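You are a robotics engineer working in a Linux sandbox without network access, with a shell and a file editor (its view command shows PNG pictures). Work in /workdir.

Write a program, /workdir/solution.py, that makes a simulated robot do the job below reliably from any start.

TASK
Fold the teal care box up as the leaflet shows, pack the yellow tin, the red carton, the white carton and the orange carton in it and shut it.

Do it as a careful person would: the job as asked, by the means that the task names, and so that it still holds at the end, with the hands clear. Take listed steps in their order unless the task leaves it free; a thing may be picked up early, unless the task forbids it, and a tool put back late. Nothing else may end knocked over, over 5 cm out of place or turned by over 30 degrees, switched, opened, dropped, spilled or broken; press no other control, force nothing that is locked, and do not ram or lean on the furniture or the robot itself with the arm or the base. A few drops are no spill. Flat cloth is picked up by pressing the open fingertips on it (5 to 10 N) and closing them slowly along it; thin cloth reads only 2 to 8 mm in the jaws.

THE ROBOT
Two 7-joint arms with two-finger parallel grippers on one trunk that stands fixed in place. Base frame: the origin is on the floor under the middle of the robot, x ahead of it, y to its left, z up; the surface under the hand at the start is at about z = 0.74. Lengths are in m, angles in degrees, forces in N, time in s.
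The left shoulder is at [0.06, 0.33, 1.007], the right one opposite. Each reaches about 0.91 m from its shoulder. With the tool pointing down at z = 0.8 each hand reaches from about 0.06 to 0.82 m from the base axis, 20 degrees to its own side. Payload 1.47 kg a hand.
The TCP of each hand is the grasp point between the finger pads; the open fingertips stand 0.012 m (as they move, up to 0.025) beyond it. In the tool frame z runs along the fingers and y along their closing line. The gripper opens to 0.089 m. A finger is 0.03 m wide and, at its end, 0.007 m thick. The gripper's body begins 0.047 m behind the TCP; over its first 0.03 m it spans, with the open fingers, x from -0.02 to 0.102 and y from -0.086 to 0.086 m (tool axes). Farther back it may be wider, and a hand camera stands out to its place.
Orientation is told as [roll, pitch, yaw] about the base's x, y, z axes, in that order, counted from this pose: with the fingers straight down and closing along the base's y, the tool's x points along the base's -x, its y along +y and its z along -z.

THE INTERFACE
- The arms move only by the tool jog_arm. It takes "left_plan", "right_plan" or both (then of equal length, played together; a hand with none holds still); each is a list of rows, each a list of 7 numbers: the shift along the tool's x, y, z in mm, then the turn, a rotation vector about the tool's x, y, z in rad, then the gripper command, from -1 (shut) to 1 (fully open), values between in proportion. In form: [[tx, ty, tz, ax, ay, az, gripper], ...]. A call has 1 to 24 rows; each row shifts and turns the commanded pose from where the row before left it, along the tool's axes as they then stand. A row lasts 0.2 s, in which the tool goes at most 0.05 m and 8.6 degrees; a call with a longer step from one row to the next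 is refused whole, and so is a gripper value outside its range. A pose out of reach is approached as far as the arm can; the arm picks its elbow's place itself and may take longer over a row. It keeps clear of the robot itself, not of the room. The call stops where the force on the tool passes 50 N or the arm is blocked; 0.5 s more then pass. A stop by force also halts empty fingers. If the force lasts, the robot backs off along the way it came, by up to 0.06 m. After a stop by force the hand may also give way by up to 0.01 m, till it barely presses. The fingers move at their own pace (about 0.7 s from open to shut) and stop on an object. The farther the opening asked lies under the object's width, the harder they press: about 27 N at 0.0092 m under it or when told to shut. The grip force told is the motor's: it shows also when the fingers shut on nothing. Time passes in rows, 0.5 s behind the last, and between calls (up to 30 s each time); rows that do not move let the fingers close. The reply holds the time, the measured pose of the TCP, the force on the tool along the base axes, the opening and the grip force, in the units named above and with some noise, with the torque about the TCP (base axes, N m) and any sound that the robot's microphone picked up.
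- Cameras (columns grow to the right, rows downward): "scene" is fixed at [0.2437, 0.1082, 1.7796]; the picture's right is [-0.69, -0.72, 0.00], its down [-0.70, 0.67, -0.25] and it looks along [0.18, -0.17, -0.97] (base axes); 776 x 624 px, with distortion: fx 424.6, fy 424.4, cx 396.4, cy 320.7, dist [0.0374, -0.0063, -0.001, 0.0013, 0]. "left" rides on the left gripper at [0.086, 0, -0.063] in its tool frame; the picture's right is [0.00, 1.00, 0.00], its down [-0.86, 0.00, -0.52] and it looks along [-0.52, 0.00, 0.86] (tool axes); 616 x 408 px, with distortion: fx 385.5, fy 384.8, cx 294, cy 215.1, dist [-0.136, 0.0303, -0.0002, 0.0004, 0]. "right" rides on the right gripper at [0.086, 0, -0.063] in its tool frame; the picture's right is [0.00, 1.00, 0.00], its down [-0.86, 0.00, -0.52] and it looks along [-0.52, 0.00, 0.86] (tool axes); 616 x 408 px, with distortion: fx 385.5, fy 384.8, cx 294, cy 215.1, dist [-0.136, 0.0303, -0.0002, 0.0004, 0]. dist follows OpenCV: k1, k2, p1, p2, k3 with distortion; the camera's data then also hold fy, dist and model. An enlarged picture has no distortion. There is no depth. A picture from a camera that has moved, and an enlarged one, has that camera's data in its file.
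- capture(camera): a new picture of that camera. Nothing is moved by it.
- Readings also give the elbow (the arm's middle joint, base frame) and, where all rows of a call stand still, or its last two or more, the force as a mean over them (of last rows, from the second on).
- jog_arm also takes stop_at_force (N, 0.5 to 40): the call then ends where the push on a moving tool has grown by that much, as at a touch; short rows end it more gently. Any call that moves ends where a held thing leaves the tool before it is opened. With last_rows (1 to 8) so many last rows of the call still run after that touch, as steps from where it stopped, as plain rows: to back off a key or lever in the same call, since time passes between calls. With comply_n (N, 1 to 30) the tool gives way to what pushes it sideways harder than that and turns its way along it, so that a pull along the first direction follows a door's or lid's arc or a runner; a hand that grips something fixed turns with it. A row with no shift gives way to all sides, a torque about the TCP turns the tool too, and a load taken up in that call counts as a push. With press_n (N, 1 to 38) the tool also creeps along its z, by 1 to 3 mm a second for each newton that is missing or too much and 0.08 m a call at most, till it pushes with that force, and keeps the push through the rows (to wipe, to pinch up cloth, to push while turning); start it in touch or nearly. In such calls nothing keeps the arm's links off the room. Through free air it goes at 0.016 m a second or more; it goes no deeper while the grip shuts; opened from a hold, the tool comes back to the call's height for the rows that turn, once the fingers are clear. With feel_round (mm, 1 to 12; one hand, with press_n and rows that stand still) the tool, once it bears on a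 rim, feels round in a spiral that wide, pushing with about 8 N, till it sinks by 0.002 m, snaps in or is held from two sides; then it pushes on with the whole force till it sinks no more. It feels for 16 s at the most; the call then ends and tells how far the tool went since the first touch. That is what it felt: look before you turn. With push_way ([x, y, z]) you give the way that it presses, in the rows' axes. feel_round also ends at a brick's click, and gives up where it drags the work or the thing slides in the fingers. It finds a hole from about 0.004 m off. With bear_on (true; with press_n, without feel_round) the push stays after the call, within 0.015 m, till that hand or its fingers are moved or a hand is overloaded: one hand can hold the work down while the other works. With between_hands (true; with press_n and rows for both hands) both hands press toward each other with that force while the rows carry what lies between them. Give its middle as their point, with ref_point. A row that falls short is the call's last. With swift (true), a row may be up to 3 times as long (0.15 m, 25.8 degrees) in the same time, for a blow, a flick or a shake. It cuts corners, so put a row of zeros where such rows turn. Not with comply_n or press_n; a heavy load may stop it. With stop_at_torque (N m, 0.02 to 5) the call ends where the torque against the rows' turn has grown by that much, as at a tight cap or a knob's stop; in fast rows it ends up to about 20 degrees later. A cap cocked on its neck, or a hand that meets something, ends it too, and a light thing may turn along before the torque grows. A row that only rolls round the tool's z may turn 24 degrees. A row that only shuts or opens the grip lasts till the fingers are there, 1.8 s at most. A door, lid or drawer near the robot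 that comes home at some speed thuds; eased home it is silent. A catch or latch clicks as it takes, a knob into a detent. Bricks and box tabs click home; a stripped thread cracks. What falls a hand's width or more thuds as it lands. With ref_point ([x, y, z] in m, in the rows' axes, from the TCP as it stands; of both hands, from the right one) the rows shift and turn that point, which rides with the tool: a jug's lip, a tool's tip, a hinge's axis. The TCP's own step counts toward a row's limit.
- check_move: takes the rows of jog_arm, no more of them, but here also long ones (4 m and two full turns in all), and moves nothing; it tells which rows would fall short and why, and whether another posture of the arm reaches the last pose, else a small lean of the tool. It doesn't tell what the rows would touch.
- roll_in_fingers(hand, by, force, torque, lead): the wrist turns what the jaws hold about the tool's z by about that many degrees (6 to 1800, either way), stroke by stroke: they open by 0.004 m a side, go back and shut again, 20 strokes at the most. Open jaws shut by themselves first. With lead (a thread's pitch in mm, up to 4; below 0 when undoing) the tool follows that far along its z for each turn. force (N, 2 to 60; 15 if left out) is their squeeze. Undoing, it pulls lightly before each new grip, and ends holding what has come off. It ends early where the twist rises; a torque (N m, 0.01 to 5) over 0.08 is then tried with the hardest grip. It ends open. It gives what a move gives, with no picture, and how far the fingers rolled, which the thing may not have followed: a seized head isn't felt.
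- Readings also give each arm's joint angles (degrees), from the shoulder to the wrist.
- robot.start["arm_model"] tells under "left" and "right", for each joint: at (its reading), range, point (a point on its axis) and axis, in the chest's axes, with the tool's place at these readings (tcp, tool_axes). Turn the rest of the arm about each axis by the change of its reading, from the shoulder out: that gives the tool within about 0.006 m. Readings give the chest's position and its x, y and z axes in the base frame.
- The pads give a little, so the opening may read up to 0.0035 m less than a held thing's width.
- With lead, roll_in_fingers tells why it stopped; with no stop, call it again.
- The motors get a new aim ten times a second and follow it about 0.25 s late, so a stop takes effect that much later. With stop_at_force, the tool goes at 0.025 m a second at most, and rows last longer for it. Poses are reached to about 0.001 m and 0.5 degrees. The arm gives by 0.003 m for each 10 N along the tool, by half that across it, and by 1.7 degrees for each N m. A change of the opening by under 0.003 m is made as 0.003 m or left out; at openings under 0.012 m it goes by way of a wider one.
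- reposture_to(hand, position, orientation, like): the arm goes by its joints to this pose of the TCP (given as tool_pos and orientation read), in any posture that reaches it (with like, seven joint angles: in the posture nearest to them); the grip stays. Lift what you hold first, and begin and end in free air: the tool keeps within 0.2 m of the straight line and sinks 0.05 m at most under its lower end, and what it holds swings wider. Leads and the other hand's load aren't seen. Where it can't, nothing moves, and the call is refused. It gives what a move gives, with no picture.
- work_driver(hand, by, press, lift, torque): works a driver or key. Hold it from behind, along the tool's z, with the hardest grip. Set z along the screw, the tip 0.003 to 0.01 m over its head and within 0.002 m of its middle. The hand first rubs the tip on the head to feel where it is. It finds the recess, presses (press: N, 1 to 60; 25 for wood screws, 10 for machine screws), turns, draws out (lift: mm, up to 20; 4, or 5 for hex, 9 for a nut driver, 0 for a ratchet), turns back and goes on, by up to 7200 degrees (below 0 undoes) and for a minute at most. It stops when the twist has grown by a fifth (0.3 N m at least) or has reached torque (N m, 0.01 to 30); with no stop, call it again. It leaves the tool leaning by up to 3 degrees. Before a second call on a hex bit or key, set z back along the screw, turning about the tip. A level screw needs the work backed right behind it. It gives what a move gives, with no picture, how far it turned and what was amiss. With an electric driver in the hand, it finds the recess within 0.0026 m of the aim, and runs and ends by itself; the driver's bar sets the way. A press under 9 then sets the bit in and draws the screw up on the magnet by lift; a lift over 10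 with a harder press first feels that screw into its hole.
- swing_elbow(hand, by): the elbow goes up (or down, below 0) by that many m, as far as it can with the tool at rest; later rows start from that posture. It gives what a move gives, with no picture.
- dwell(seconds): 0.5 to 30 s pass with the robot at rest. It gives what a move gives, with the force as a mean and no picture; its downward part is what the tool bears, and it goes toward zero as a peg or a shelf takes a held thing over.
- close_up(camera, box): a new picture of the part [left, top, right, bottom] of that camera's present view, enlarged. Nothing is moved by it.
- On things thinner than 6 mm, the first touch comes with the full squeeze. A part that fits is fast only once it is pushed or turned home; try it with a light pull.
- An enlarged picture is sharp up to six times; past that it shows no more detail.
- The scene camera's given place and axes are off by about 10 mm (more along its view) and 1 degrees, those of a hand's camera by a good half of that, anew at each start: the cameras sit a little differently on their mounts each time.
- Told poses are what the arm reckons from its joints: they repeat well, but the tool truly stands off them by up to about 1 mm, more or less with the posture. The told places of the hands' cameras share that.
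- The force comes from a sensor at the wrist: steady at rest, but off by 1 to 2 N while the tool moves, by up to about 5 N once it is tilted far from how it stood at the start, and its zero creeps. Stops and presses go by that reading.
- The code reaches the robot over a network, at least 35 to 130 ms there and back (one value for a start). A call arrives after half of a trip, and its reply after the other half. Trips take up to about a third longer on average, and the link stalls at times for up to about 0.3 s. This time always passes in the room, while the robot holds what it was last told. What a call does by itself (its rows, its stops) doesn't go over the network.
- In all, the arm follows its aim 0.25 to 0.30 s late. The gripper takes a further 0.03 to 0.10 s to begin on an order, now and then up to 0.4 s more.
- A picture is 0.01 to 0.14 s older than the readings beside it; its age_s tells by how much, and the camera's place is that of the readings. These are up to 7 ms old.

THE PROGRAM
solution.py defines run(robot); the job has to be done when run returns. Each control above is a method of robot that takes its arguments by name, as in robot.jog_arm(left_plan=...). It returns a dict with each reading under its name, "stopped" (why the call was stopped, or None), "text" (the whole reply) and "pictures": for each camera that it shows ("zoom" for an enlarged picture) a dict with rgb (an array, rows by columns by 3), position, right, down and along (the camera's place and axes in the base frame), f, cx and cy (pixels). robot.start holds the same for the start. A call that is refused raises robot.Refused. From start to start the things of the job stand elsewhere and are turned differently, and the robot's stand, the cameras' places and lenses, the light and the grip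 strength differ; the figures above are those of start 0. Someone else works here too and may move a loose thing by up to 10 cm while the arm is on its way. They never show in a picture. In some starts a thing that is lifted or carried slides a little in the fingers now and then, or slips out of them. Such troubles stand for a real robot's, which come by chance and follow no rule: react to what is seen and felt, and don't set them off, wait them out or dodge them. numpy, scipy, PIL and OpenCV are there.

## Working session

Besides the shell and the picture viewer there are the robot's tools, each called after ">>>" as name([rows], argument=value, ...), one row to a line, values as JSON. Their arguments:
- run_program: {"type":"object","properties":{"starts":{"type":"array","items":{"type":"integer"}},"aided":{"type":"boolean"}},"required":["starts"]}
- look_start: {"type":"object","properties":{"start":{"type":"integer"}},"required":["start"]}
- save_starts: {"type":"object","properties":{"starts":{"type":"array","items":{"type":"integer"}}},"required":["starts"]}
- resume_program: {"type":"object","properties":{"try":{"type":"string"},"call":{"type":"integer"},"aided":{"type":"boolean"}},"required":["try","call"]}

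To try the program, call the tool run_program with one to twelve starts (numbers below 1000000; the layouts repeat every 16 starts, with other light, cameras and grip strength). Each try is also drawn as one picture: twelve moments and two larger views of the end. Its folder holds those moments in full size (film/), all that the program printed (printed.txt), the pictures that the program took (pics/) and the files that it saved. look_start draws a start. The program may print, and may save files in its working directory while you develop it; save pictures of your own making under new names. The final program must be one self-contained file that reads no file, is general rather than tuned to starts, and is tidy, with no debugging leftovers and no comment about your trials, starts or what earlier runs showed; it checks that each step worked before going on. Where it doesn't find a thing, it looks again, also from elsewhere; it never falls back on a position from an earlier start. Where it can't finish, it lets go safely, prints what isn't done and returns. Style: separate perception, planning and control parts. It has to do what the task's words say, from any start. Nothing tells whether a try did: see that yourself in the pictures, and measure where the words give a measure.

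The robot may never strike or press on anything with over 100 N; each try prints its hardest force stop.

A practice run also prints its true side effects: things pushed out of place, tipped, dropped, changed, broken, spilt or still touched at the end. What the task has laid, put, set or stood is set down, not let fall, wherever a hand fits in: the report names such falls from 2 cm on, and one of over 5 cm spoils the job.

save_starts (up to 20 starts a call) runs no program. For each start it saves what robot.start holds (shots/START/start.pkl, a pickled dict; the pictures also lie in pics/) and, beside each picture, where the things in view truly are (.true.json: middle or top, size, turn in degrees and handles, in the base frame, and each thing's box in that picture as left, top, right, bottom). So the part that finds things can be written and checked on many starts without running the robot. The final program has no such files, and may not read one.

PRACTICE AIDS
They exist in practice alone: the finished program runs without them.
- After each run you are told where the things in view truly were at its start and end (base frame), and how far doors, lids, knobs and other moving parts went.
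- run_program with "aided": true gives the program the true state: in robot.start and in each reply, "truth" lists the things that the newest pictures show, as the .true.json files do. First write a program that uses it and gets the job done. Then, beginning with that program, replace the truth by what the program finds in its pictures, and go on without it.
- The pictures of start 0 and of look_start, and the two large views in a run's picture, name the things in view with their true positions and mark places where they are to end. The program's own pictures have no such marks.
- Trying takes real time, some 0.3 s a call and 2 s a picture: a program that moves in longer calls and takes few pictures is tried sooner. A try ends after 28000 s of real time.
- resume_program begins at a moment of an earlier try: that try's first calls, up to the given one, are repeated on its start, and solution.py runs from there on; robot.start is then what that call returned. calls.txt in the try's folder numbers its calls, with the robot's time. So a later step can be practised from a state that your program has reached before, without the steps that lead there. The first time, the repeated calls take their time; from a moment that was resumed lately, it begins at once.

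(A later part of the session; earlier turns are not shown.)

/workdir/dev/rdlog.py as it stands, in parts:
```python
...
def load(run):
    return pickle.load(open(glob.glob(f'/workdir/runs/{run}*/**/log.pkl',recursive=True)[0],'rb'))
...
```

```bash
cd /workdir && ls . src dev runs | head -120
```

```text
.:
dev
pics
runs
shots
solution.py
src
start0

dev:
build.py
e1.py
e2.py
e3.py
e4.py
fitk.py
geo.py
harness.py
kin.py
l
lib0.py
mont.py
ortho.py
outline.py
rdlog.py
true_poses.npy
x1.py
x2.py
x3.py
x4.py
x5.py

runs:
002_start3
003_start3
004_start3
005_start3
006_start3
007_start3
008_start3
009_start3
010_start3
011_start3
012_start3
013_start3
014_start3
015_start3
016_start3
017_start3
018_start3
019_start3
020_start3

src:
a_base.py
c_control.py
d_plan.py
e_job.py
```

```bash
cd /workdir && cat src/a_base.py src/c_control.py
```

```text
"""Fold the care box, pack it and shut it.

Parts: geometry and the box's measures, perception (Eyes), control (Arms), planning (paths in the box's frame)
and the job itself (Job). World lengths are in m; lengths in the box's frame are in mm.
"""
import re
from collections import namedtuple

import cv2
import numpy as np
from scipy.optimize import least_squares
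from scipy.spatial.transform import Rotation

HANDS = ("left", "right")
X, Y, UP = np.eye(3)
TOOL_DOWN = np.diag([-1.0, 1.0, -1.0])
FULL_OPEN = 88.7


class Trouble(Exception):
    """A step that could not be done."""


def vec(*values):
    return np.array(values, float)


def unit(v):
    v = np.asarray(v, float)
    return v / np.linalg.norm(v)


def sind(angle):
    return np.sin(np.radians(angle))


def cosd(angle):
    return np.cos(np.radians(angle))


def wrap(angle, period=360.0):
    return (angle + period / 2) % period - period / 2


def turn(axis, angle):
    return Rotation.from_rotvec(unit(axis) * np.radians(angle)).as_matrix()


def rotvec(matrix):
    return Rotation.from_matrix(matrix).as_rotvec()


def tool_axes(along, camera_side):
    """The tool's axes, from the way the fingers point and the side that the hand camera is on."""
    z = unit(along)
    x = unit(camera_side - z * (z @ camera_side))
    return np.column_stack([x, np.cross(z, x), z])


def leaning(towards, angle):
    """The way the fingers point when the hand, tips down, leans by that angle towards a level direction."""
    return -unit(towards) * sind(angle) - UP * cosd(angle)


def fingertip_reach(opening):
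    """How far the fingertips stand beyond the TCP at an opening (mm): the fingers swing on links."""
    return np.sqrt(55.0 ** 2 - (opening / 2 - 9.0) ** 2) - 29.7


# A pose of a hand: TCP (m), tool axes, opening (mm), and the force (N) that it is to exert at a point (m).
Pose = namedtuple("Pose", "position axes opening force point", defaults=(None, None))


class BoxFrame:
    """Origin under the middle of the box's floor, y towards the lid, x away from the robot, z up, in mm.

    The box and the robot are both symmetric, so the frame is simply mirrored when the lid lies to the right.
    """

    def __init__(self, centre, yaw, table):
        self.origin = vec(centre[0], centre[1], table)
        self.yaw = wrap(yaw)
        self.side = 1.0 if abs(self.yaw) < 90 else -1.0
        self.axes = turn(UP, yaw) @ np.diag([self.side, 1.0, 1.0])

    def world(self, point):
        return self.origin + np.asarray(point, float) @ self.axes.T / 1000

    def local(self, point):
        return (np.asarray(point, float) - self.origin) @ self.axes * 1000


# The blank's measures (mm): creases, free edges and the card's half thickness.
HALF_CARD = 1.5
SIDE_CREASE, SIDE_WIDTH = 101.5, 51.0
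EAR_CREASE = 78.2
END_CREASE, WALL_HEIGHT = 81.6, 51.0
ROLL_WIDTH, INNER_HEIGHT = 6.7, 49.3
LID_CREASE, LID_LENGTH = 132.6, 153.0
WING_CREASE, WING_WIDTH = 97.0, 43.5
FLAP_CREASE, FLAP_WIDTH = 285.6, 43.5


# ---------------------------------------------------------------------------------------------------------------
# Control
# ---------------------------------------------------------------------------------------------------------------

class Kinematics:
    """One arm's chain: places of its joints, inverse kinematics and how it gives under load."""

    JOINT_STIFFNESS = vec(1000, 1050, 850, 850, 800, 650, 650)   # N m / rad
    TOOL_GIVE = vec(0.15, 0.15, 0.3) / 1000   # m / N
    TOOL_TWIST = np.radians(1.7)   # rad / (N m)

    def __init__(self, start, hand):
        model = start["arm_model"][hand]
        chest, axes = np.array(start["chest position"]), np.array(start["chest axes"]).T
        self.zero = np.radians(model["at"])
        self.limits = np.radians(model["range"])
        self.points = np.array(model["point"]) @ axes.T + chest
        self.axes = np.array([unit(axes @ a) for a in model["axis"]])
        self.tcp = axes @ np.array(model["tcp"]) + chest
        self.tool = Rotation.from_matrix(axes @ np.array(model["tool_axes"]).T).as_matrix()
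        self.skew = [np.cross(np.eye(3), a) for a in self.axes]

    def forward(self, joints):
        """TCP, tool axes, a point on each joint's axis and the Jacobian."""
        rot, shift, points, axes = np.eye(3), np.zeros(3), [], []
        for angle, point, axis, skew in zip(joints - self.zero, self.points, self.axes, self.skew):
            step = np.eye(3) + np.sin(angle) * skew + (1 - np.cos(angle)) * skew @ skew
            points.append(rot @ point + shift)
            axes.append(rot @ axis)
            shift = shift + rot @ (point - step @ point)
            rot = rot @ step
        tcp, points, axes = rot @ self.tcp + shift, np.array(points), np.array(axes)
        return tcp, rot @ self.tool, points, np.vstack([np.cross(axes, tcp - points).T, axes.T])

    def inverse(self, pose, seed, steps=40):
        """The joint angles for a pose, near the seed, and the distance that is left."""
        joints, weights = np.array(seed, float), vec(1, 1, 1, 0.3, 0.3, 0.3)
        for _ in range(steps):
            tcp, axes, _, jacobian = self.forward(joints)
            error = np.r_[pose.position - tcp, rotvec(pose.axes @ axes.T)] * weights
            miss = np.linalg.norm(error)
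            if miss < 5e-4:
                break
            jacobian = jacobian * weights[:, None]
            joints += jacobian.T @ np.linalg.solve(jacobian @ jacobian.T + 3e-4 * np.eye(6), error * min(1, 0.1 / miss))
            joints = np.clip(joints, *self.limits.T)
        return joints, miss

    def aim(self, pose, joints):
        """What to ask of the springy arm so that it stands in the pose while exerting the pose's force."""
        if pose.force is None:
            return pose
        jacobian = self.forward(self.inverse(pose, joints, 6)[0])[3]
        wrench = np.r_[pose.force, np.cross(pose.point - pose.position, pose.force)]
        give = jacobian @ (jacobian.T @ wrench / self.JOINT_STIFFNESS)
        give += np.r_[pose.axes @ (pose.force @ pose.axes * self.TOOL_GIVE), wrench[3:] * self.TOOL_TWIST]
        return Pose(pose.position + give[:3], Rotation.from_rotvec(give[3:]).as_matrix() @ pose.axes, pose.opening)


class Arms:
    """Moves both hands through poses in the base frame and keeps the newest readings."""

    ROWS_PER_CALL = 24
    HOME_JOINTS = vec(20, 10, 0, 95, 0, 70, 0)

    def __init__(self, robot):
        self.robot = robot
        self.state = dict(robot.start)
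        self.chain = {hand: Kinematics(robot.start, hand) for hand in HANDS}
        self.aims = {hand: self.pose(hand) for hand in HANDS}
        self.loads = dict(self.aims)

    def call(self, name, **arguments):
        reply = getattr(self.robot, name)(**arguments)
        self.state.update(reply)
        return reply

    def pose(self, hand):
        axes = Rotation.from_euler("xyz", self.state[hand + "_orientation"], degrees=True).as_matrix() @ TOOL_DOWN
        return Pose(np.array(self.state[hand + "_tool_pos"]), axes, self.opening(hand))

    def opening(self, hand):
        return float(np.clip(self.state[hand + "_gripper_width"] * 1000, 0, FULL_OPEN))

    def force(self, hand):
        """The force on the tool."""
        return np.array(self.state[hand + "_ft_force"])

    def joints(self, hand):
        return np.radians(self.state[hand + "_joint angles"])

    def reposture(self, hand, pose):
        """Goes to a pose in free air, into the elbow-up posture that leaves the wrist most room to turn."""
        chain = self.chain[hand]
        found = [chain.inverse(pose, np.radians(self.HOME_JOINTS + vec(0, 0, 0, 0, 0, 0, roll)))
                 for roll in (-110, 0, 110)]
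        like = min(found, key=lambda f: 1000 * f[1] + np.abs(f[0][[2, 4, 6]]).sum())[0]
        angles = Rotation.from_matrix(pose.axes @ TOOL_DOWN).as_euler("xyz", degrees=True)
        self.call("reposture_to", hand=hand, position=pose.position.tolist(), orientation=angles.tolist(),
                  like=np.degrees(like).tolist())
        self.aims[hand] = pose._replace(opening=self.aims[hand].opening, force=None)

    def follow(self, paths, step=45.0, rest=0, carrying=False, **options):
        """Plays lists of poses, one list for each hand named, at most `step` mm a row.

        Tells if it ended early, by a touch that was asked for or because the thing carried left the fingers.
        """
        plans = self._rows(paths, step / 1000, rest)
        self.loads.update({hand: path[-1] for hand, path in paths.items()})
        done, count = 0, len(next(iter(plans.values())))
        while done < count:
            part = {hand: plan[done:done + self.ROWS_PER_CALL] for hand, plan in plans.items()}
            reply = self.call("jog_arm", **{hand + "_plan": self._relative(hand, poses) for hand, poses in part.items()},
                              **options)
            why = reply["stopped"] or ""
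            if any("out of reach" in key for key in reply):
                self._settle(part)
                raise Trouble("a pose was out of the arm's reach")
            if not why:
                done += self.ROWS_PER_CALL
                continue
            self._settle(HANDS)
            lost = "left the tool" in why
            if not lost and "stop_at_force" not in options:
                raise Trouble("the arm met something: " + why)
            for hand in HANDS:
                if hand not in paths and self.loads[hand].force is not None:
                    self.move(hand, self.loads[hand], step=8)
            if carrying or not lost:
                return True
            done += int(re.search(r"row (\d+)", why).group(1))
            if done < count:
                lead = self._rows({hand: [plan[done]] for hand, plan in plans.items()}, step / 1000, 0)
                plans = {hand: lead[hand] + plan[done + 1:] for hand, plan in plans.items()}
                done, count = 0, len(next(iter(plans.values())))
        return False

    def _settle(self, hands):
        """After a stop the robot takes the measured pose for the commanded one."""
        for hand in hands:
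            self.aims[hand] = self.pose(hand)._replace(opening=self.aims[hand].opening)

    def move(self, hand, *poses, **options):
        return self.follow({hand: poses}, **options)

    def feel(self, hand, pose, force=3.0, step=4.0):
        """Goes slowly towards a pose and tells if the hand touched something on the way."""
        return self.move(hand, pose, step=step, stop_at_force=force)

    def _rows(self, paths, step, rest):
        count = max(len(path) for path in paths.values())
        last = {hand: self.aims[hand] for hand in paths}
        plans = {hand: [] for hand in paths}
        for index in range(count):
            goals = {hand: self.chain[hand].aim(path[min(index, len(path) - 1)], self.joints(hand))
                     for hand, path in paths.items()}
            turns = {hand: rotvec(last[hand].axes.T @ goals[hand].axes) for hand in paths}
            rows = int(np.ceil(max(1e-3, *(np.linalg.norm(goals[h].position - last[h].position) / step for h in paths),
                                   *(np.linalg.norm(t) / np.radians(8.4) for t in turns.values()))))
            for hand, goal in goals.items():
                begin = last[hand]
                plans[hand] += [Pose(begin.position + (goal.position - begin.position) * part,
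                                     begin.axes @ Rotation.from_rotvec(turns[hand] * part).as_matrix(), goal.opening)
                                for part in np.arange(1, rows + 1) / rows]
            last = goals
        return {hand: plan + plan[-1:] * rest for hand, plan in plans.items()}

    def _relative(self, hand, poses):
        rows = []
        for pose in poses:
            last = self.aims[hand]
            rows.append([*(last.axes.T @ (pose.position - last.position) * 1000).tolist(),
                         *rotvec(last.axes.T @ pose.axes).tolist(),
                         float(np.clip(2 * pose.opening / FULL_OPEN - 1, -1, 1))])
            self.aims[hand] = pose
        return rows
```

```bash
cd /workdir && cat src/d_plan.py src/e_job.py dev/harness.py dev/build.py
```

```text
# ---------------------------------------------------------------------------------------------------------------
# Planning: paths of the fingers in the box's frame
# ---------------------------------------------------------------------------------------------------------------

class Fingers:
    """One way of holding the hand, and the fingertip that does the work.

    With `finger` (the side that it is on) the working point is the lower edge of that finger's pad; without, it is
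    the middle between the tips.
    """

    HALF_WIDTH = 15.0
    PROFILE = [(0.0, 0.0), (4.0, 0.0), (7.0, 3.0), (13.0, 10.0)]   # (behind the pad, above the tip)

    def __init__(self, along, camera_side, opening=0.0, finger=None):
        self.along, self.camera_side, self.opening, self.finger = along, camera_side, opening, finger
        wide, across, _ = tool_axes(along, camera_side).T
        backs = [across, -across] if finger is None else [across * np.sign(across @ finger)]
        self.offset = along * fingertip_reach(opening) + np.mean(backs, axis=0) * opening / 2
        self.corners = np.array([wide * w + back * b - along * h for w in (-self.HALF_WIDTH, self.HALF_WIDTH)
                                 for back in backs for b, h in self.PROFILE])

    def opened(self, opening):
        return Fingers(self.along, self.camera_side, opening, self.finger)

    def extent(self, way):
        """How far the fingertip stands out from its working point in a direction."""
        return (self.corners @ way).max()

    def at(self, box, point, force=None):
        return Pose(box.world(point - self.offset), tool_axes(box.axes @ self.along, box.axes @ self.camera_side),
                    self.opening, None if force is None else box.axes @ force, box.world(point))

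    def point(self, box, pose):
        return box.local(pose.position) + self.offset


class Fold:
    """A panel on its crease: `out` is the way that it lies unfolded, `up` the way that it stands at 90 degrees."""

    def __init__(self, crease, out, up, width, moment):
        self.crease, self.out, self.up, self.width = crease, out, up, width
        self.moment = moment   # N mm: what the crease resists with

    def radial(self, angle):
        return self.out * cosd(angle) + self.up * sind(angle)

    def onwards(self, angle):
        return self.radial(angle + 90)

    def outside(self, gap, height):
        """A point beyond the free edge of the panel as it lies flat, at a height over the table."""
        return self.crease + self.out * (self.width + gap) + UP * (height - HALF_CARD)

    def contact(self, fingers, angle, overlap):
        """Where the fingertip is when it reaches that far past the free edge and just touches the panel."""
        onwards = self.onwards(angle)
        if fingers.along @ onwards < 0 and fingers.along @ self.out < 0 and angle < 90:
            side = unit(self.onwards(0) - fingers.along * (fingers.along @ self.onwards(0)))
            edge = self.crease + self.radial(angle) * self.width - onwards * HALF_CARD
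            return edge + fingers.along * overlap - side * fingers.extent(side)
        return self.face(fingers, angle, self.width - overlap)

    def face(self, fingers, angle, radius):
        """Where the fingertip is when it touches the panel's outer face."""
        onwards = self.onwards(angle)
        return self.crease + self.radial(angle) * radius - onwards * (HALF_CARD + fingers.extent(onwards))

    def push(self, angle, radius):
        return self.onwards(angle) * self.moment / radius

    def prising(self, box, fingers, contact, angle, grip, shortening=0.0):
        """From a touch on the flat panel's edge: press on that edge, and take it up along its arc by friction."""
        hinge = contact - self.out * self.width
        path = [fingers.at(box, contact, -self.out * grip)]
        for a in np.linspace(0, angle, 9)[1:]:
            bent = min(1.0, a / 20)
            path.append(fingers.at(box, hinge + self.radial(a) * (self.width - shortening * min(1.0, a / angle * 1.5) ** 2),
                                   -self.radial(a) * grip + self.push(a, self.width) * bent))
        return path

    def folding(self, box, fingers, first, last, overlap, grip=0.0):
        """Takes the panel along its arc, the fingertip first under its edge and then on its outer face."""
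        return [fingers.at(box, self.contact(fingers, a, overlap),
                           self.push(a, self.width - overlap) * min(1.0, (a - first) / 25)
                           - self.radial(a) * grip * max(0.0, 1 - a / 60))
                for a in arc(first, last)]

    def angle_at(self, fingers, point):
        """The panel's angle when its outer face lies against the fingertip."""
        arms = point + fingers.corners - self.crease
        reach, height = arms @ self.out, arms @ self.up
        return (np.degrees(np.arctan2(height, reach) + np.arcsin(HALF_CARD / np.hypot(reach, height)))).max()


def arc(first, last, step=9.0):
    return np.linspace(first, last, int(np.ceil(abs(last - first) / step)) + 1)


def flat_fold(x, y, out, width, moment=190.0):
    return Fold(vec(x, y, HALF_CARD), out, UP, width, moment)


def outer_pad(fold, camera_side):
    """The open gripper with its outer finger's pad towards a panel's edge; the lean keeps the other finger clear."""
    return Fingers(leaning(fold.out, 3.5), camera_side, FULL_OPEN, fold.out)

# ---------------------------------------------------------------------------------------------------------------
# The job
# ---------------------------------------------------------------------------------------------------------------

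class Job:
    def __init__(self, robot):
        self.arms = Arms(robot)
        self.box = None

    @property
    def lid_hand(self):
        return "left" if self.box.side > 0 else "right"

    @property
    def front_hand(self):
        return "right" if self.box.side > 0 else "left"

    def own_side(self, hand):
        return Y if hand == self.lid_hand else -Y

    def tip_height(self, pose):
        """The height (mm) of the lower fingertip over the table."""
        return (self.box.local(pose.position)[2] + pose.axes[2, 2] * fingertip_reach(pose.opening)
                - abs(pose.axes[2, 1]) * pose.opening / 2)

    def raised(self, pose, height):
        """The pose, unloaded, with the fingertips at least at that height."""
        rise = max(0.0, height - self.tip_height(pose))
        return Pose(pose.position + UP * rise / 1000, pose.axes, pose.opening)

    def route(self, hand, pose, height=75.0):
        """Up, across and down to a pose."""
        path = [self.raised(p, height) for p in (self.arms.aims[hand], pose) if self.tip_height(p) < height - 5]
        return path + [pose]

    def travel(self, hand, pose, height=75.0):
        return self.arms.move(hand, *self.route(hand, pose, height))

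    def tip(self, hand, fingers):
        return fingers.point(self.box, self.arms.pose(hand))

    def resistance(self, hand, way):
        """How hard the hand pushes in a direction of the box's frame."""
        return -self.arms.force(hand) @ self.box.axes @ way

    def holder(self, hand, lean=30.0):
        return Fingers(leaning(self.own_side(hand), lean), X)

    def hold(self, hand, x, y, press, height=75.0):
        """Holds the card down on the table, leaning to the hand's own side to leave room for the other."""
        fingers = self.holder(hand)
        spot = vec(x, y, 2 * HALF_CARD + fingers.extent(-UP) - 0.6)
        self.travel(hand, fingers.at(self.box, spot + UP * 4), height)
        self.arms.move(hand, fingers.at(self.box, spot), fingers.at(self.box, spot, -UP * press), step=6)
        if self.resistance(hand, -UP) < press / 2:
            raise Trouble("found nothing to hold down")

    def let_go(self, hand, height=75.0):
        here = self.arms.pose(hand)._replace(opening=self.arms.aims[hand].opening)
        self.arms.move(hand, here, self.raised(here, self.tip_height(here) + 3), self.raised(here, height))

    def prise(self, hand, fold, fingers, angle, grip, shortening=0.0):
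        """Lifts a panel that lies flat on the table far enough for it to keep a bend. Tells if the edge stayed on."""
        box, arms = self.box, self.arms
        self.travel(hand, fingers.at(box, fold.outside(6, 4)))
        arms.move(hand, fingers.at(box, fold.outside(6, -0.5), -UP * 3), step=6)
        height = self.tip(hand, fingers)[2]
        for gap in (0, -3, -6, None):
            if gap is None:
                return False
            arms.move(hand, fingers.at(box, fold.outside(gap, height), -UP * 2 - fold.out * grip), step=5)
            if self.resistance(hand, -fold.out) > grip / 2:
                break
        contact = self.tip(hand, fingers)
        arms.move(hand, *fold.prising(box, fingers, contact, angle, grip, shortening))
        return self.resistance(hand, fold.onwards(angle)) > 0.3 * fold.moment / fold.width

    def fold_side(self, hand, fold, overhangs, most):
        box, arms = self.box, self.arms
        fingers = outer_pad(fold, self.own_side(hand))
        if overhangs:
            self.travel(hand, fingers.at(box, fold.outside(6, -10)))
            first = 0
        else:
            if not self.prise(hand, fold, fingers, 45, 10):
                raise Trouble("prise")
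            arms.move(hand, fingers.at(box, fold.outside(6, 36)), fingers.at(box, fold.outside(6, 4)))
            first = 18
        arms.move(hand, *fold.folding(box, fingers, first, most, 12, 6))
        self.angle = fold.angle_at(fingers, self.tip(hand, fingers))
        arms.move(hand, *[fingers.at(box, fold.contact(fingers, a, 12)) for a in arc(most - 15, 70, 20)])

    def fold_ear(self, hand, x, y):
        box, arms = self.box, self.arms
        fold = Fold(vec(x * SIDE_CREASE, y * EAR_CREASE, 18), y * Y, -x * X, 59, 60)
        fingers = Fingers(leaning(unit(self.own_side(hand) - X * (x > 0) * 0.5), 12), X)
        self.travel(hand, fingers.at(box, fold.face(fingers, -40, 44)))
        arms.move(hand, *[fingers.at(box, fold.face(fingers, a, 44), fold.push(a, 44) * (a > 0)) for a in arc(-30, 152, 15)])
        arms.move(hand, *[fingers.at(box, fold.face(fingers, a, 44)) for a in arc(130, 70, 20)])

# ======== dev harness ========
import pickle as _pk, base64 as _b64, traceback as _tb
np.set_printoptions(precision=1,suppress=True,linewidth=160)
import sys as _sys
_LOG=open('log.txt','w')
def say(*a): print(*a,file=_LOG,flush=True)
class _Spy:
    def __init__(s,robot,n): s.r=robot; s.start=robot.start; s.Refused=robot.Refused; s.n=n; s.log=[]; s.job=None; s.truth=robot.start.get('truth')
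    def __getattr__(s,name):
        f=getattr(s.r,name)
        def g(**k):
            r=f(**k); s.n+=name!='check_move'
            if 'truth' in r: s.truth=r['truth']
            extra=[l for l in r['text'].split('\n') if not l.startswith(('left_','right_','chest','time','left joints','right joints')) and 'times; it' not in l and not l.startswith(('the things','truth'))]
            extra=[l[:170] for l in extra if l.strip() and 'changed by as much' not in l and 'stops so far' not in l]
            if s.job and 'left_tool_pos' in r and name not in('capture','close_up'):
                s.job.arms.state.update(r); fr=_sys._getframe(1); names=[]
                while fr:
                    if fr.f_code.co_name not in('call','follow','move','experiment','run','travel','<module>') and isinstance(fr.f_locals.get('self'),(Job,Arms)): names.append(fr.f_code.co_name)
                    fr=fr.f_back
                rep(s.job,'<'.join(names[:2])+('!' if r['stopped'] else ''),*[h for h in HANDS if h+'_plan' in k or k.get('hand')==h])
                s.log.append((s.n,name,dict(s.job.arms.aims),{a:b for a,b in r.items() if a not in('pictures','text')}))
            if extra and name not in('capture','close_up'): say('   !',extra)
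            return r
        return g
SHORT={'left side':'ls','right side':'rs','left front ear':'lfe','right front ear':'rfe','left back ear':'lbe','right back ear':'rbe','front wall':'fw','wall top':'wt','inner wall':'iw','back wall':'bw','lid':'lid','lid flap':'flap','left lid wing':'lw','right lid wing':'rw'}
def truth(job): return {t['name'].replace('teal care box ',''):t for t in (job.arms.robot.truth or [])}
_last={}
def _f(v,n=1): return '['+' '.join(f'{x:.{n}f}' for x in v)+']'
def rep(job,tag,*hands):
    t=truth(job); b=t.get('teal care box'); s=f"{job.arms.robot.n} {job.arms.state['time']:.0f}s {tag}"
    if job.box:
        for h in hands:
            p=job.arms.pose(h); s+=f" |{'L' if h==job.lid_hand else 'F'} {_f(job.box.local(p.position+p.axes[:,2]*fingertip_reach(p.opening)/1000))} F{_f(job.box.axes.T@job.arms.force(h))} w{job.arms.opening(h):.0f}"
    s+=' |'
    for n,v in sorted(t.items()):
        if 'now' in v and abs(v['now']-_last.get(n,0))>1.2: s+=f" {SHORT[n]}={v['now']:.0f}"; _last[n]=v['now']
    if b and job.box:
        d=f" d{_f(job.box.local(b['centre'])[:2],0)} {wrap(b['yaw']-job.box.yaw):.0f}".replace('-0','0')+(f" tilt{b['tilt']}" if b['tilt'] else '')
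        if d!=_last.get('d'): s+=d; _last['d']=d
    say(s)
def true_box(job):
    t=truth(job); b=t['teal care box']; pts=[(vec(0,0),b['centre'][:2])]
    for n,p in(('lid',(0,132.6)),('back wall',(0,81.6)),('front wall',(0,-81.6)),('left side',(-101.5,0)),('right side',(101.5,0)),('lid flap',(0,285.6)),('wall top',(0,-132.6))):
        if n in t and abs(t[n]['pivot'][2]-.7415)<.0016: pts.append((vec(*p)/1000,t[n]['pivot'][:2]))
    f=lambda x: np.r_[np.concatenate([x[:2]+turn(UP,x[2])[:2,:2]@p-q for p,q in pts]),wrap(x[2]-b['yaw'])*.001]
    x=least_squares(f,[*b['centre'][:2],b['yaw']]).x
    return BoxFrame(x[:2],x[2],0.74)
def snap(job,point=(0,0,0),half=0.2):
    c=job.scene0; d=job.box.world(point)-c['position']; z=d@c['along']; u=c['cx']+c['f']*(d@c['right'])/z; v=c['cy']+c['f']*(d@c['down'])/z; w=c['f']*half/z
    job.arms.robot.close_up(camera='scene',box=[int(max(0,u-w)),int(max(0,v-w*.8)),int(min(775,u+w)),int(min(623,v+w*.8))])
def checkpoint(job,name):
    r=job.arms.robot; job.arms.robot=None; st=job.arms.state; job.arms.state={k:v for k,v in st.items() if k not in('pictures','text')}
    try: open(f'ck_{name}.pkl','wb').write(_pk.dumps((r.n,_plain(job))))
    except Exception as e: print('ck failed',e)
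    job.arms.robot=r; say(f'== ck {name} call {r.n} t {st["time"]}')
def _plain(o):
    if isinstance(o,tuple) and hasattr(o,'_fields'): return ('@nt',type(o).__name__,[_plain(x) for x in o])
    if isinstance(o,dict): return {k:_plain(v) for k,v in o.items()}
    if isinstance(o,list): return [_plain(v) for v in o]
    if type(o).__name__ in globals() and isinstance(globals()[type(o).__name__],type) and hasattr(o,'__dict__'): return ('@ob',type(o).__name__,{k:_plain(v) for k,v in o.__dict__.items() if not(k=='arms' and type(o).__name__!='Job')})
    return o
def _live(o):
    if isinstance(o,tuple) and len(o)==3 and isinstance(o[0],str) and o[0]=='@nt': return globals()[o[1]](*[_live(x) for x in o[2]])
    if isinstance(o,tuple) and len(o)==3 and isinstance(o[0],str) and o[0]=='@ob':
        x=object.__new__(globals()[o[1]]); x.__dict__.update({k:_live(v) for k,v in o[2].items()}); return x
    if isinstance(o,dict): return {k:_live(v) for k,v in o.items()}
    if isinstance(o,list): return [_live(v) for v in o]
    return o
def run(robot):
    if CK:
        n,j=_pk.loads(_b64.b64decode(CK)); job=_live(j); spy=_Spy(robot,n); job.arms.robot=spy
        if hasattr(job,'eyes'): job.eyes.arms=job.arms
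    else:
        spy=_Spy(robot,0); job=Job(spy); job.scene0={k:v for k,v in robot.start['pictures']['scene'].items() if k!='rgb'}
    spy.job=job
    try: experiment(job)
    except Exception: print(_tb.format_exc()[-900:])
    open('log.pkl','wb').write(_pk.dumps(_plain([list(x) for x in spy.log])))
#!/usr/bin/env python3
# build.py final | build.py experiment.py [run_prefix checkpoint [run_prefix2 call]]
import sys,glob,base64,pickle
s=''.join(open(f).read() for f in sorted(glob.glob('/workdir/src/*.py')))
def find(run,name): return glob.glob(f'/workdir/runs/{run}*/**/{name}',recursive=True)[0]
if sys.argv[1]!='final':
    ck=None
    if len(sys.argv)>2:
        f=find(sys.argv[2],f'ck_{sys.argv[3]}.pkl'); n,j=pickle.load(open(f,'rb'))
        if len(sys.argv)>4:
            n=int(sys.argv[5]); e=[e for e in pickle.load(open(find(sys.argv[4],'log.pkl'),'rb')) if e[0]<=n][-1]
            arms=j[2]['arms'][2]; arms['aims']=e[2]; arms['state'].update(e[3])
        ck=base64.b64encode(pickle.dumps((n,j))).decode(); print(f,'call',n)
    s+=open('/workdir/dev/harness.py').read()+f'\nCK={ck!r}\n'+open('/workdir/dev/'+sys.argv[1]).read()
compile(s,'solution.py','exec'); open('/workdir/solution.py','w').write(s)
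```

```bash
cd /workdir && cat dev/x3.py; echo ------; cat dev/x4.py; echo ------; cat dev/x5.py; echo -----; cat runs/020*/log.txt 2>/dev/null || find runs/020* -name log.txt | xargs cat; ls runs/020*; cat dev/mont.py; cat dev/l
```

```text
def experiment(job):
    a=job.arms; job.box=true_box(job); B=job.box; F,L=job.front_hand,job.lid_hand
    for h,sg in(('left',1),('right',-1)): a.reposture(h,Pose(vec(.45,.3*sg,1.02),tool_axes(-UP,vec(0,sg,0)),88.7))
    T=BoxFrame((0.455+0.115,-0.13),0,0.74)
    fg={h:job.holder(h,15) for h in HANDS}; pt={F:vec(-30,-30,3.4),L:vec(-30,200,3.4)}
    a.follow({h:[fg[h].at(B,pt[h]+UP*80),fg[h].at(B,pt[h]+UP*4)] for h in HANDS})
    a.follow({h:[fg[h].at(B,pt[h]),fg[h].at(B,pt[h],-UP*8)] for h in HANDS},step=6)
    job.box=T
    a.follow({h:[fg[h].at(T,pt[h],-UP*8)] for h in HANDS},step=15)
    a.follow({h:[fg[h].at(T,pt[h]+UP*2),fg[h].at(T,pt[h]+UP*60)] for h in HANDS})
    job.box=B=true_box(job); say(B.origin*1000,B.yaw)
    a.move(F,Fingers(-UP,-Y,88.7).at(B,vec(50,-100,100)))
    job.hold(L,0,62,25)
    checkpoint(job,'held')
    for x in(1,-1):
        job.fold_side(F,flat_fold(x*SIDE_CREASE,-25,x*X,SIDE_WIDTH),x<0,150); say('angle',job.angle); rep(job,'L',L)
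    checkpoint(job,'sides'); job.box=B=true_box(job)
    for x in(-1,1): job.fold_ear(F,x,-1)
    job.hold(F,0,-45,12); job.let_go(L)
    for x in(-1,1): job.fold_ear(L,x,1)
    job.hold(L,0,62,18); job.let_go(F)
    checkpoint(job,'ears'); snap(job)
------
def experiment(job):
    a=job.arms; B=job.box; F,L=job.front_hand,job.lid_hand
    for x in(-1,1):
        fold=flat_fold(x*SIDE_CREASE,-25,x*X,SIDE_WIDTH); fg=outer_pad(fold,-Y)
        job.travel(F,fg.at(B,fold.contact(fg,55,11)))
        a.move(F,*fold.folding(B,fg,55,145,11))
        for f in((8,14,20) if x<0 else (17,)):
            a.move(F,fg.at(B,fold.contact(fg,155,11),fold.onwards(150)*f),step=4); say(f,fold.angle_at(fg,job.tip(F,fg)))
        a.move(F,*[fg.at(B,fold.contact(fg,t,11)) for t in arc(140,70,20)])
    job.box=B=true_box(job); checkpoint(job,'sides')
    for x in(1,-1): job.fold_ear(F,x,-1)
    job.hold(F,0,-45,12); job.let_go(L)
    for x in(-1,1): job.fold_ear(L,x,1)
    job.hold(L,0,62,18); job.let_go(F)
    checkpoint(job,'ears'); snap(job)
------
def experiment(job):
    a=job.arms; job.box=B=true_box(job); F,L=job.front_hand,job.lid_hand
    a.loads=dict(a.aims); a.loads[L]=job.holder(L).at(B,job.tip(L,job.holder(L)),-UP*18)
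    roll=Fold(vec(0,-78.2,54),UP,Y,49,190); top=vec(0,-83.6,52)
    path=[]
    for ph in(105,115,125,135,145,155):
        lean=np.interp(ph,[85,155],[20,-16]); fg=Fingers(leaning(-Y,lean),X,48,Y); r=np.interp(ph,[100,145],[36,44])
        pt=roll.face(fg,ph,r); n=Y*cosd(lean)+UP*sind(lean)
        fg=fg.opened((pt[1]+83.6)/cosd(lean) if lean>0 else (pt-top)@n); say(ph,pt,fg.opening)
        path.append(fg.at(B,pt,-UP*np.interp(ph,[105,125,155],[7,6,0])))
    a.move(F,*path)
    for lean,w in((-16,32),(-12,27),(-8,22),(-4,16),(0,11),(3,11)):
        fg=Fingers(leaning(-Y,lean),X,w,-Y)
        a.move(F,fg.at(B,top+fg.along*39,-UP*1-Y*2)._replace(opening=0.),rest=1); say(lean,a.state[F+'_grip_force'],a.state[F+'_ft_torque'])
    fg=Fingers(-UP,X,0)
    a.move(F,fg.at(B,vec(0,-78.2,13),-UP*5),rest=1)
    checkpoint(job,'pinched')
    a.move(F,fg.opened(40).at(B,vec(0,-78.2,15)),rest=3); a.robot.capture(camera=F)
-----
105 [  0.  -42.2  45.9] 42.02270460184136
115 [  0.  -42.5  39. ] 41.20892450780163
125 [  0.  -44.2  32. ] 39.58771123291028
135 [  0.  -47.3  25.2] 38.80373248442901
145 [  0.  -51.7  18.8] 37.545936658586555
155 [  0.  -58.2  14.8] 34.63820009234939
87 152s ! |F [-1.2 -73.3 20.6] F[1.0 -0.1 2.1] w36 | fw=90 iw=56 lbe=75 lfe=90 ls=90 rbe=74 rfe=90 rs=90 wt=97 d[0 0] 0
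   ! ['stopped in row 6 (right hand): the held thing left the tool; the commanded pose is now the measured one']
88 153s ! |L [0.0 61.1 5.0] F[-0.6 1.1 2.3] w0 |
   ! ['stopped in row 1 (right hand): the held thing left the tool; the commanded pose is now the measured one']
89 154s  |F [0.1 -74.0 20.4] F[-0.9 1.7 2.4] w36 | d[1 -1] 1
90 155s  |L [0.2 60.8 3.4] F[2.2 -1.3 19.0] w0 |
91 156s  |F [0.7 -76.2 19.4] F[-6.3 4.1 17.9] w31 | iw=67 wt=92
-16 20.3 [0.56, 0.2, 0.02]
92 157s  |F [0.7 -76.1 18.4] F[-4.3 3.3 14.3] w28 | iw=74 wt=88
-12 18.7 [0.55, 0.1, 0.08]
93 159s  |F [1.1 -76.3 17.4] F[-2.8 3.0 12.3] w23 | iw=84 rs=89 wt=80
-8 18.7 [0.61, 0.23, 0.11]
94 160s  |F [0.8 -77.6 17.0] F[-3.7 1.0 11.3] w15 | iw=103 wt=70
-4 21.1 [0.79, 0.12, 0.02]
95 162s  |F [1.0 -79.8 16.9] F[-0.9 0.9 8.4] w9 | iw=108 ls=89 wt=72
0 19.5 [0.08, 0.19, 0.02]
96 163s  |F [1.0 -79.4 16.7] F[0.3 0.8 5.8] w10 |
3 20.0 [-0.58, -0.11, 0.07]
97 164s  |F [0.9 -79.7 16.5] F[-3.0 -0.8 14.2] w10 | iw=106 wt=75
== ck pinched call 97 t 164.2
98 166s  |F [0.6 -77.2 15.6] F[-0.0 -0.1 0.1] w40 | iw=102 wt=77
calls.txt
ck_pinched.pkl
film
film.png
log.pkl
log.txt
pics
printed.txt
solution.py
import sys,glob,os
from PIL import Image,ImageDraw
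# usage: mont.py run pattern cols width [indices]
run=sorted(glob.glob('/workdir/runs/*'),key=lambda s:int(os.path.basename(s).split('_')[0]))[int(sys.argv[1])] if sys.argv[1].startswith('-') else glob.glob('/workdir/runs/'+sys.argv[1]+'*')[0]
f=sorted(glob.glob(run+'/'+sys.argv[2]))
cols=int(sys.argv[3]);w=int(sys.argv[4])
if len(sys.argv)>5:
    a=sys.argv[5]
    f=f[slice(*[int(x) if x else None for x in a.split(':')])] if ':' in a else [f[int(i)] for i in a.split(',')]
ims=[Image.open(x).convert('RGB') for x in f]
ims=[i.resize((w,int(i.height*w/i.width)),Image.LANCZOS) for i in ims]
h=max(i.height for i in ims);rows=(len(ims)+cols-1)//cols
W=Image.new('RGB',(w*min(cols,len(ims)),h*rows))
for k,i in enumerate(ims):
    ImageDraw.Draw(i).text((3,3),os.path.basename(f[k]),fill=(255,255,0))
    W.paste(i,((k%cols)*w,(k//cols)*h))
W.save('/tmp/a.png');print(run,len(f),W.size)
#!/bin/bash
d=$(ls -d /workdir/runs/* | tail -${2:-1} | head -1); echo $d; cat $(find $d -name log.txt) | tail -n +${1:-1}
```

View /workdir/start0/pics/000_scene.png

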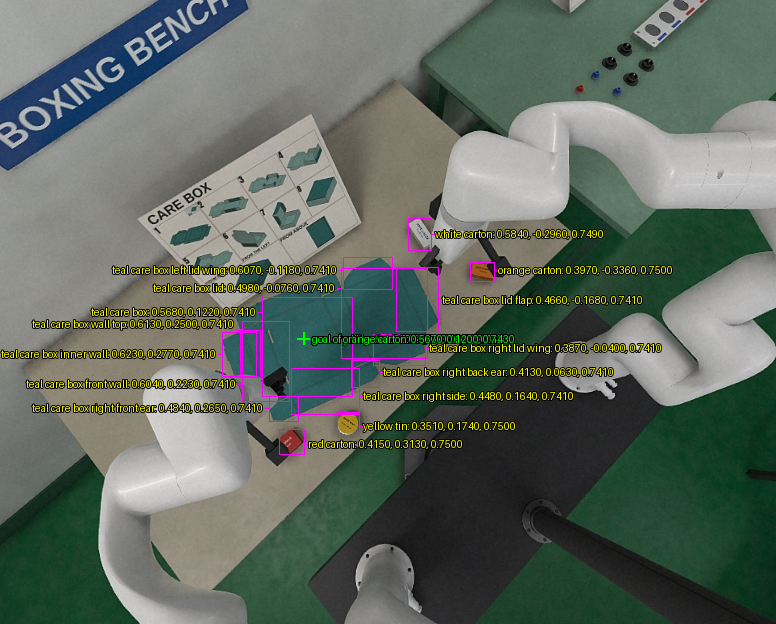

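```bash
cd /workdir && ls runs/020*/pics runs/020*/film; cat runs/020*/printed.txt | tail -30; cat runs/020*/calls.txt | tail -5; python3 -c "
import json;d=json.load(open('shots/3/pics/000_scene.true.json'))
for t in (d if isinstance(d,list) else d.get('things',d)): print(t)
" | cut -c1-420
```

```text
runs/020_start3/film:
00_147s.png
01_147s.png
02_156s.png
03_156s.png
04_156s.png
05_156s.png
06_164s.png
07_164s.png
08_164s.png
09_164s.png
10_167s.png
11_167s.png

runs/020_start3/pics:
131_right.json
131_right.png
95 162.1 s jog_arm
96 163.1 s jog_arm
97 164.2 s jog_arm
98 166.4 s jog_arm
99 166.5 s capture
{'name': 'teal care box', 'centre': [0.612, -0.19, 0.741], 'size': [0.203, 0.163, 0.003], 'yaw': 3.0, 'tilt': 0, 'foot_top_z': [0.74, 0.743], 'box': [382, 286, 498, 423]}
{'name': 'yellow tin', 'centre': [0.72, 0.224, 0.75], 'size': [0.052, 0.052, 0.02], 'yaw': 55.0, 'tilt': 0, 'foot_top_z': [0.74, 0.76], 'box': [205, 219, 238, 251]}
{'name': 'teal care box inside', 'top': [0.612, -0.188, 0.743], 'size': [0.176, 0.126], 'yaw': 3.0}
{'name': 'red carton', 'centre': [0.524, 0.265, 0.75], 'size': [0.07, 0.042, 0.02], 'yaw': 102.0, 'tilt': 0, 'foot_top_z': [0.74, 0.76], 'box': [141, 325, 188, 352]}
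{'name': 'white carton', 'centre': [0.505, -0.397, 0.749], 'size': [0.08, 0.036, 0.018], 'yaw': 117.0, 'tilt': 0, 'foot_top_z': [0.74, 0.758], 'box': [522, 430, 569, 462]}
{'name': 'orange carton', 'centre': [0.712, -0.453, 0.75], 'size': [0.06, 0.034, 0.02], 'yaw': 111.0, 'tilt': 0, 'foot_top_z': [0.74, 0.76], 'box': [585, 321, 627, 346]}
{'name': 'teal care box left front ear', 'centre': [0.49, -0.304, 0.741], 'handles': [[0.502, -0.326, 0.741]], 'moves': 'turns', 'axis': [-1.0, -0.05, 0.0], 'pivot': [0.488, -0.274, 0.741], 'now': -0.0, 'shut_open': [90.0, 0.0], 'box': [471, 424, 511, 456]}
{'name': 'teal care box inner wall', 'centre': [0.62, -0.354, 0.741], 'handles': [[0.621, -0.372, 0.741]], 'moves': 'turns', 'axis': [-1.0, -0.05, 0.0], 'pivot': [0.619, -0.329, 0.741], 'now': -0.0, 'shut_open': [90.0, 0.0], 'box': [513, 313, 559, 431]}
{'name': 'teal care box wall top', 'centre': [0.619, -0.326, 0.741], 'moves': 'turns', 'axis': [-1.0, -0.05, 0.0], 'pivot': [0.618, -0.323, 0.741], 'now': -0.0, 'shut_open': [90.0, 0.0], 'box': [509, 312, 531, 427]}
{'name': 'teal care box front wall', 'centre': [0.617, -0.297, 0.741], 'moves': 'turns', 'axis': [-1.0, -0.05, 0.0], 'pivot': [0.616, -0.272, 0.741], 'now': -0.0, 'shut_open': [90.0, 0.0], 'box': [478, 304, 528, 429]}
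{'name': 'teal care box left lid wing', 'centre': [0.485, 0.017, 0.741], 'handles': [[0.469, 0.028, 0.741]], 'moves': 'turns', 'axis': [-0.05, 1.0, 0.0], 'pivot': [0.505, 0.014, 0.741], 'now': 0.0, 'shut_open': [90.0, 0.0], 'box': [267, 377, 349, 414]}
{'name': 'teal care box lid flap', 'centre': [0.597, 0.116, 0.741], 'handles': [[0.597, 0.13, 0.741]], 'moves': 'turns', 'axis': [1.0, 0.05, 0.0], 'pivot': [0.598, 0.095, 0.741], 'now': 0.0, 'shut_open': [90.0, 0.0], 'box': [240, 269, 288, 373]}
{'name': 'teal care box left side', 'centre': [0.485, -0.196, 0.741], 'moves': 'turns', 'axis': [-0.05, 1.0, 0.0], 'pivot': [0.511, -0.195, 0.741], 'now': 0.0, 'shut_open': [90.0, 0.0], 'box': [377, 403, 476, 452]}
{'name': 'teal care box lid', 'centre': [0.602, 0.019, 0.741], 'moves': 'turns', 'axis': [1.0, 0.05, 0.0], 'pivot': [0.606, -0.058, 0.741], 'now': 0.0, 'shut_open': [90.0, 0.0], 'box': [262, 266, 375, 395]}
{'name': 'teal care box left back ear', 'centre': [0.48, -0.09, 0.741], 'handles': [[0.489, -0.067, 0.741]], 'moves': 'turns', 'axis': [1.0, 0.05, 0.0], 'pivot': [0.481, -0.118, 0.741], 'now': 0.0, 'shut_open': [90.0, 0.0], 'box': [344, 399, 383, 433]}
{'name': 'teal care box right front ear', 'centre': [0.744, -0.291, 0.741], 'handles': [[0.741, -0.314, 0.741]], 'moves': 'turns', 'axis': [-1.0, -0.05, 0.0], 'pivot': [0.743, -0.262, 0.741], 'now': -0.0, 'shut_open': [90.0, 0.0], 'box': [496, 277, 535, 309]}
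```

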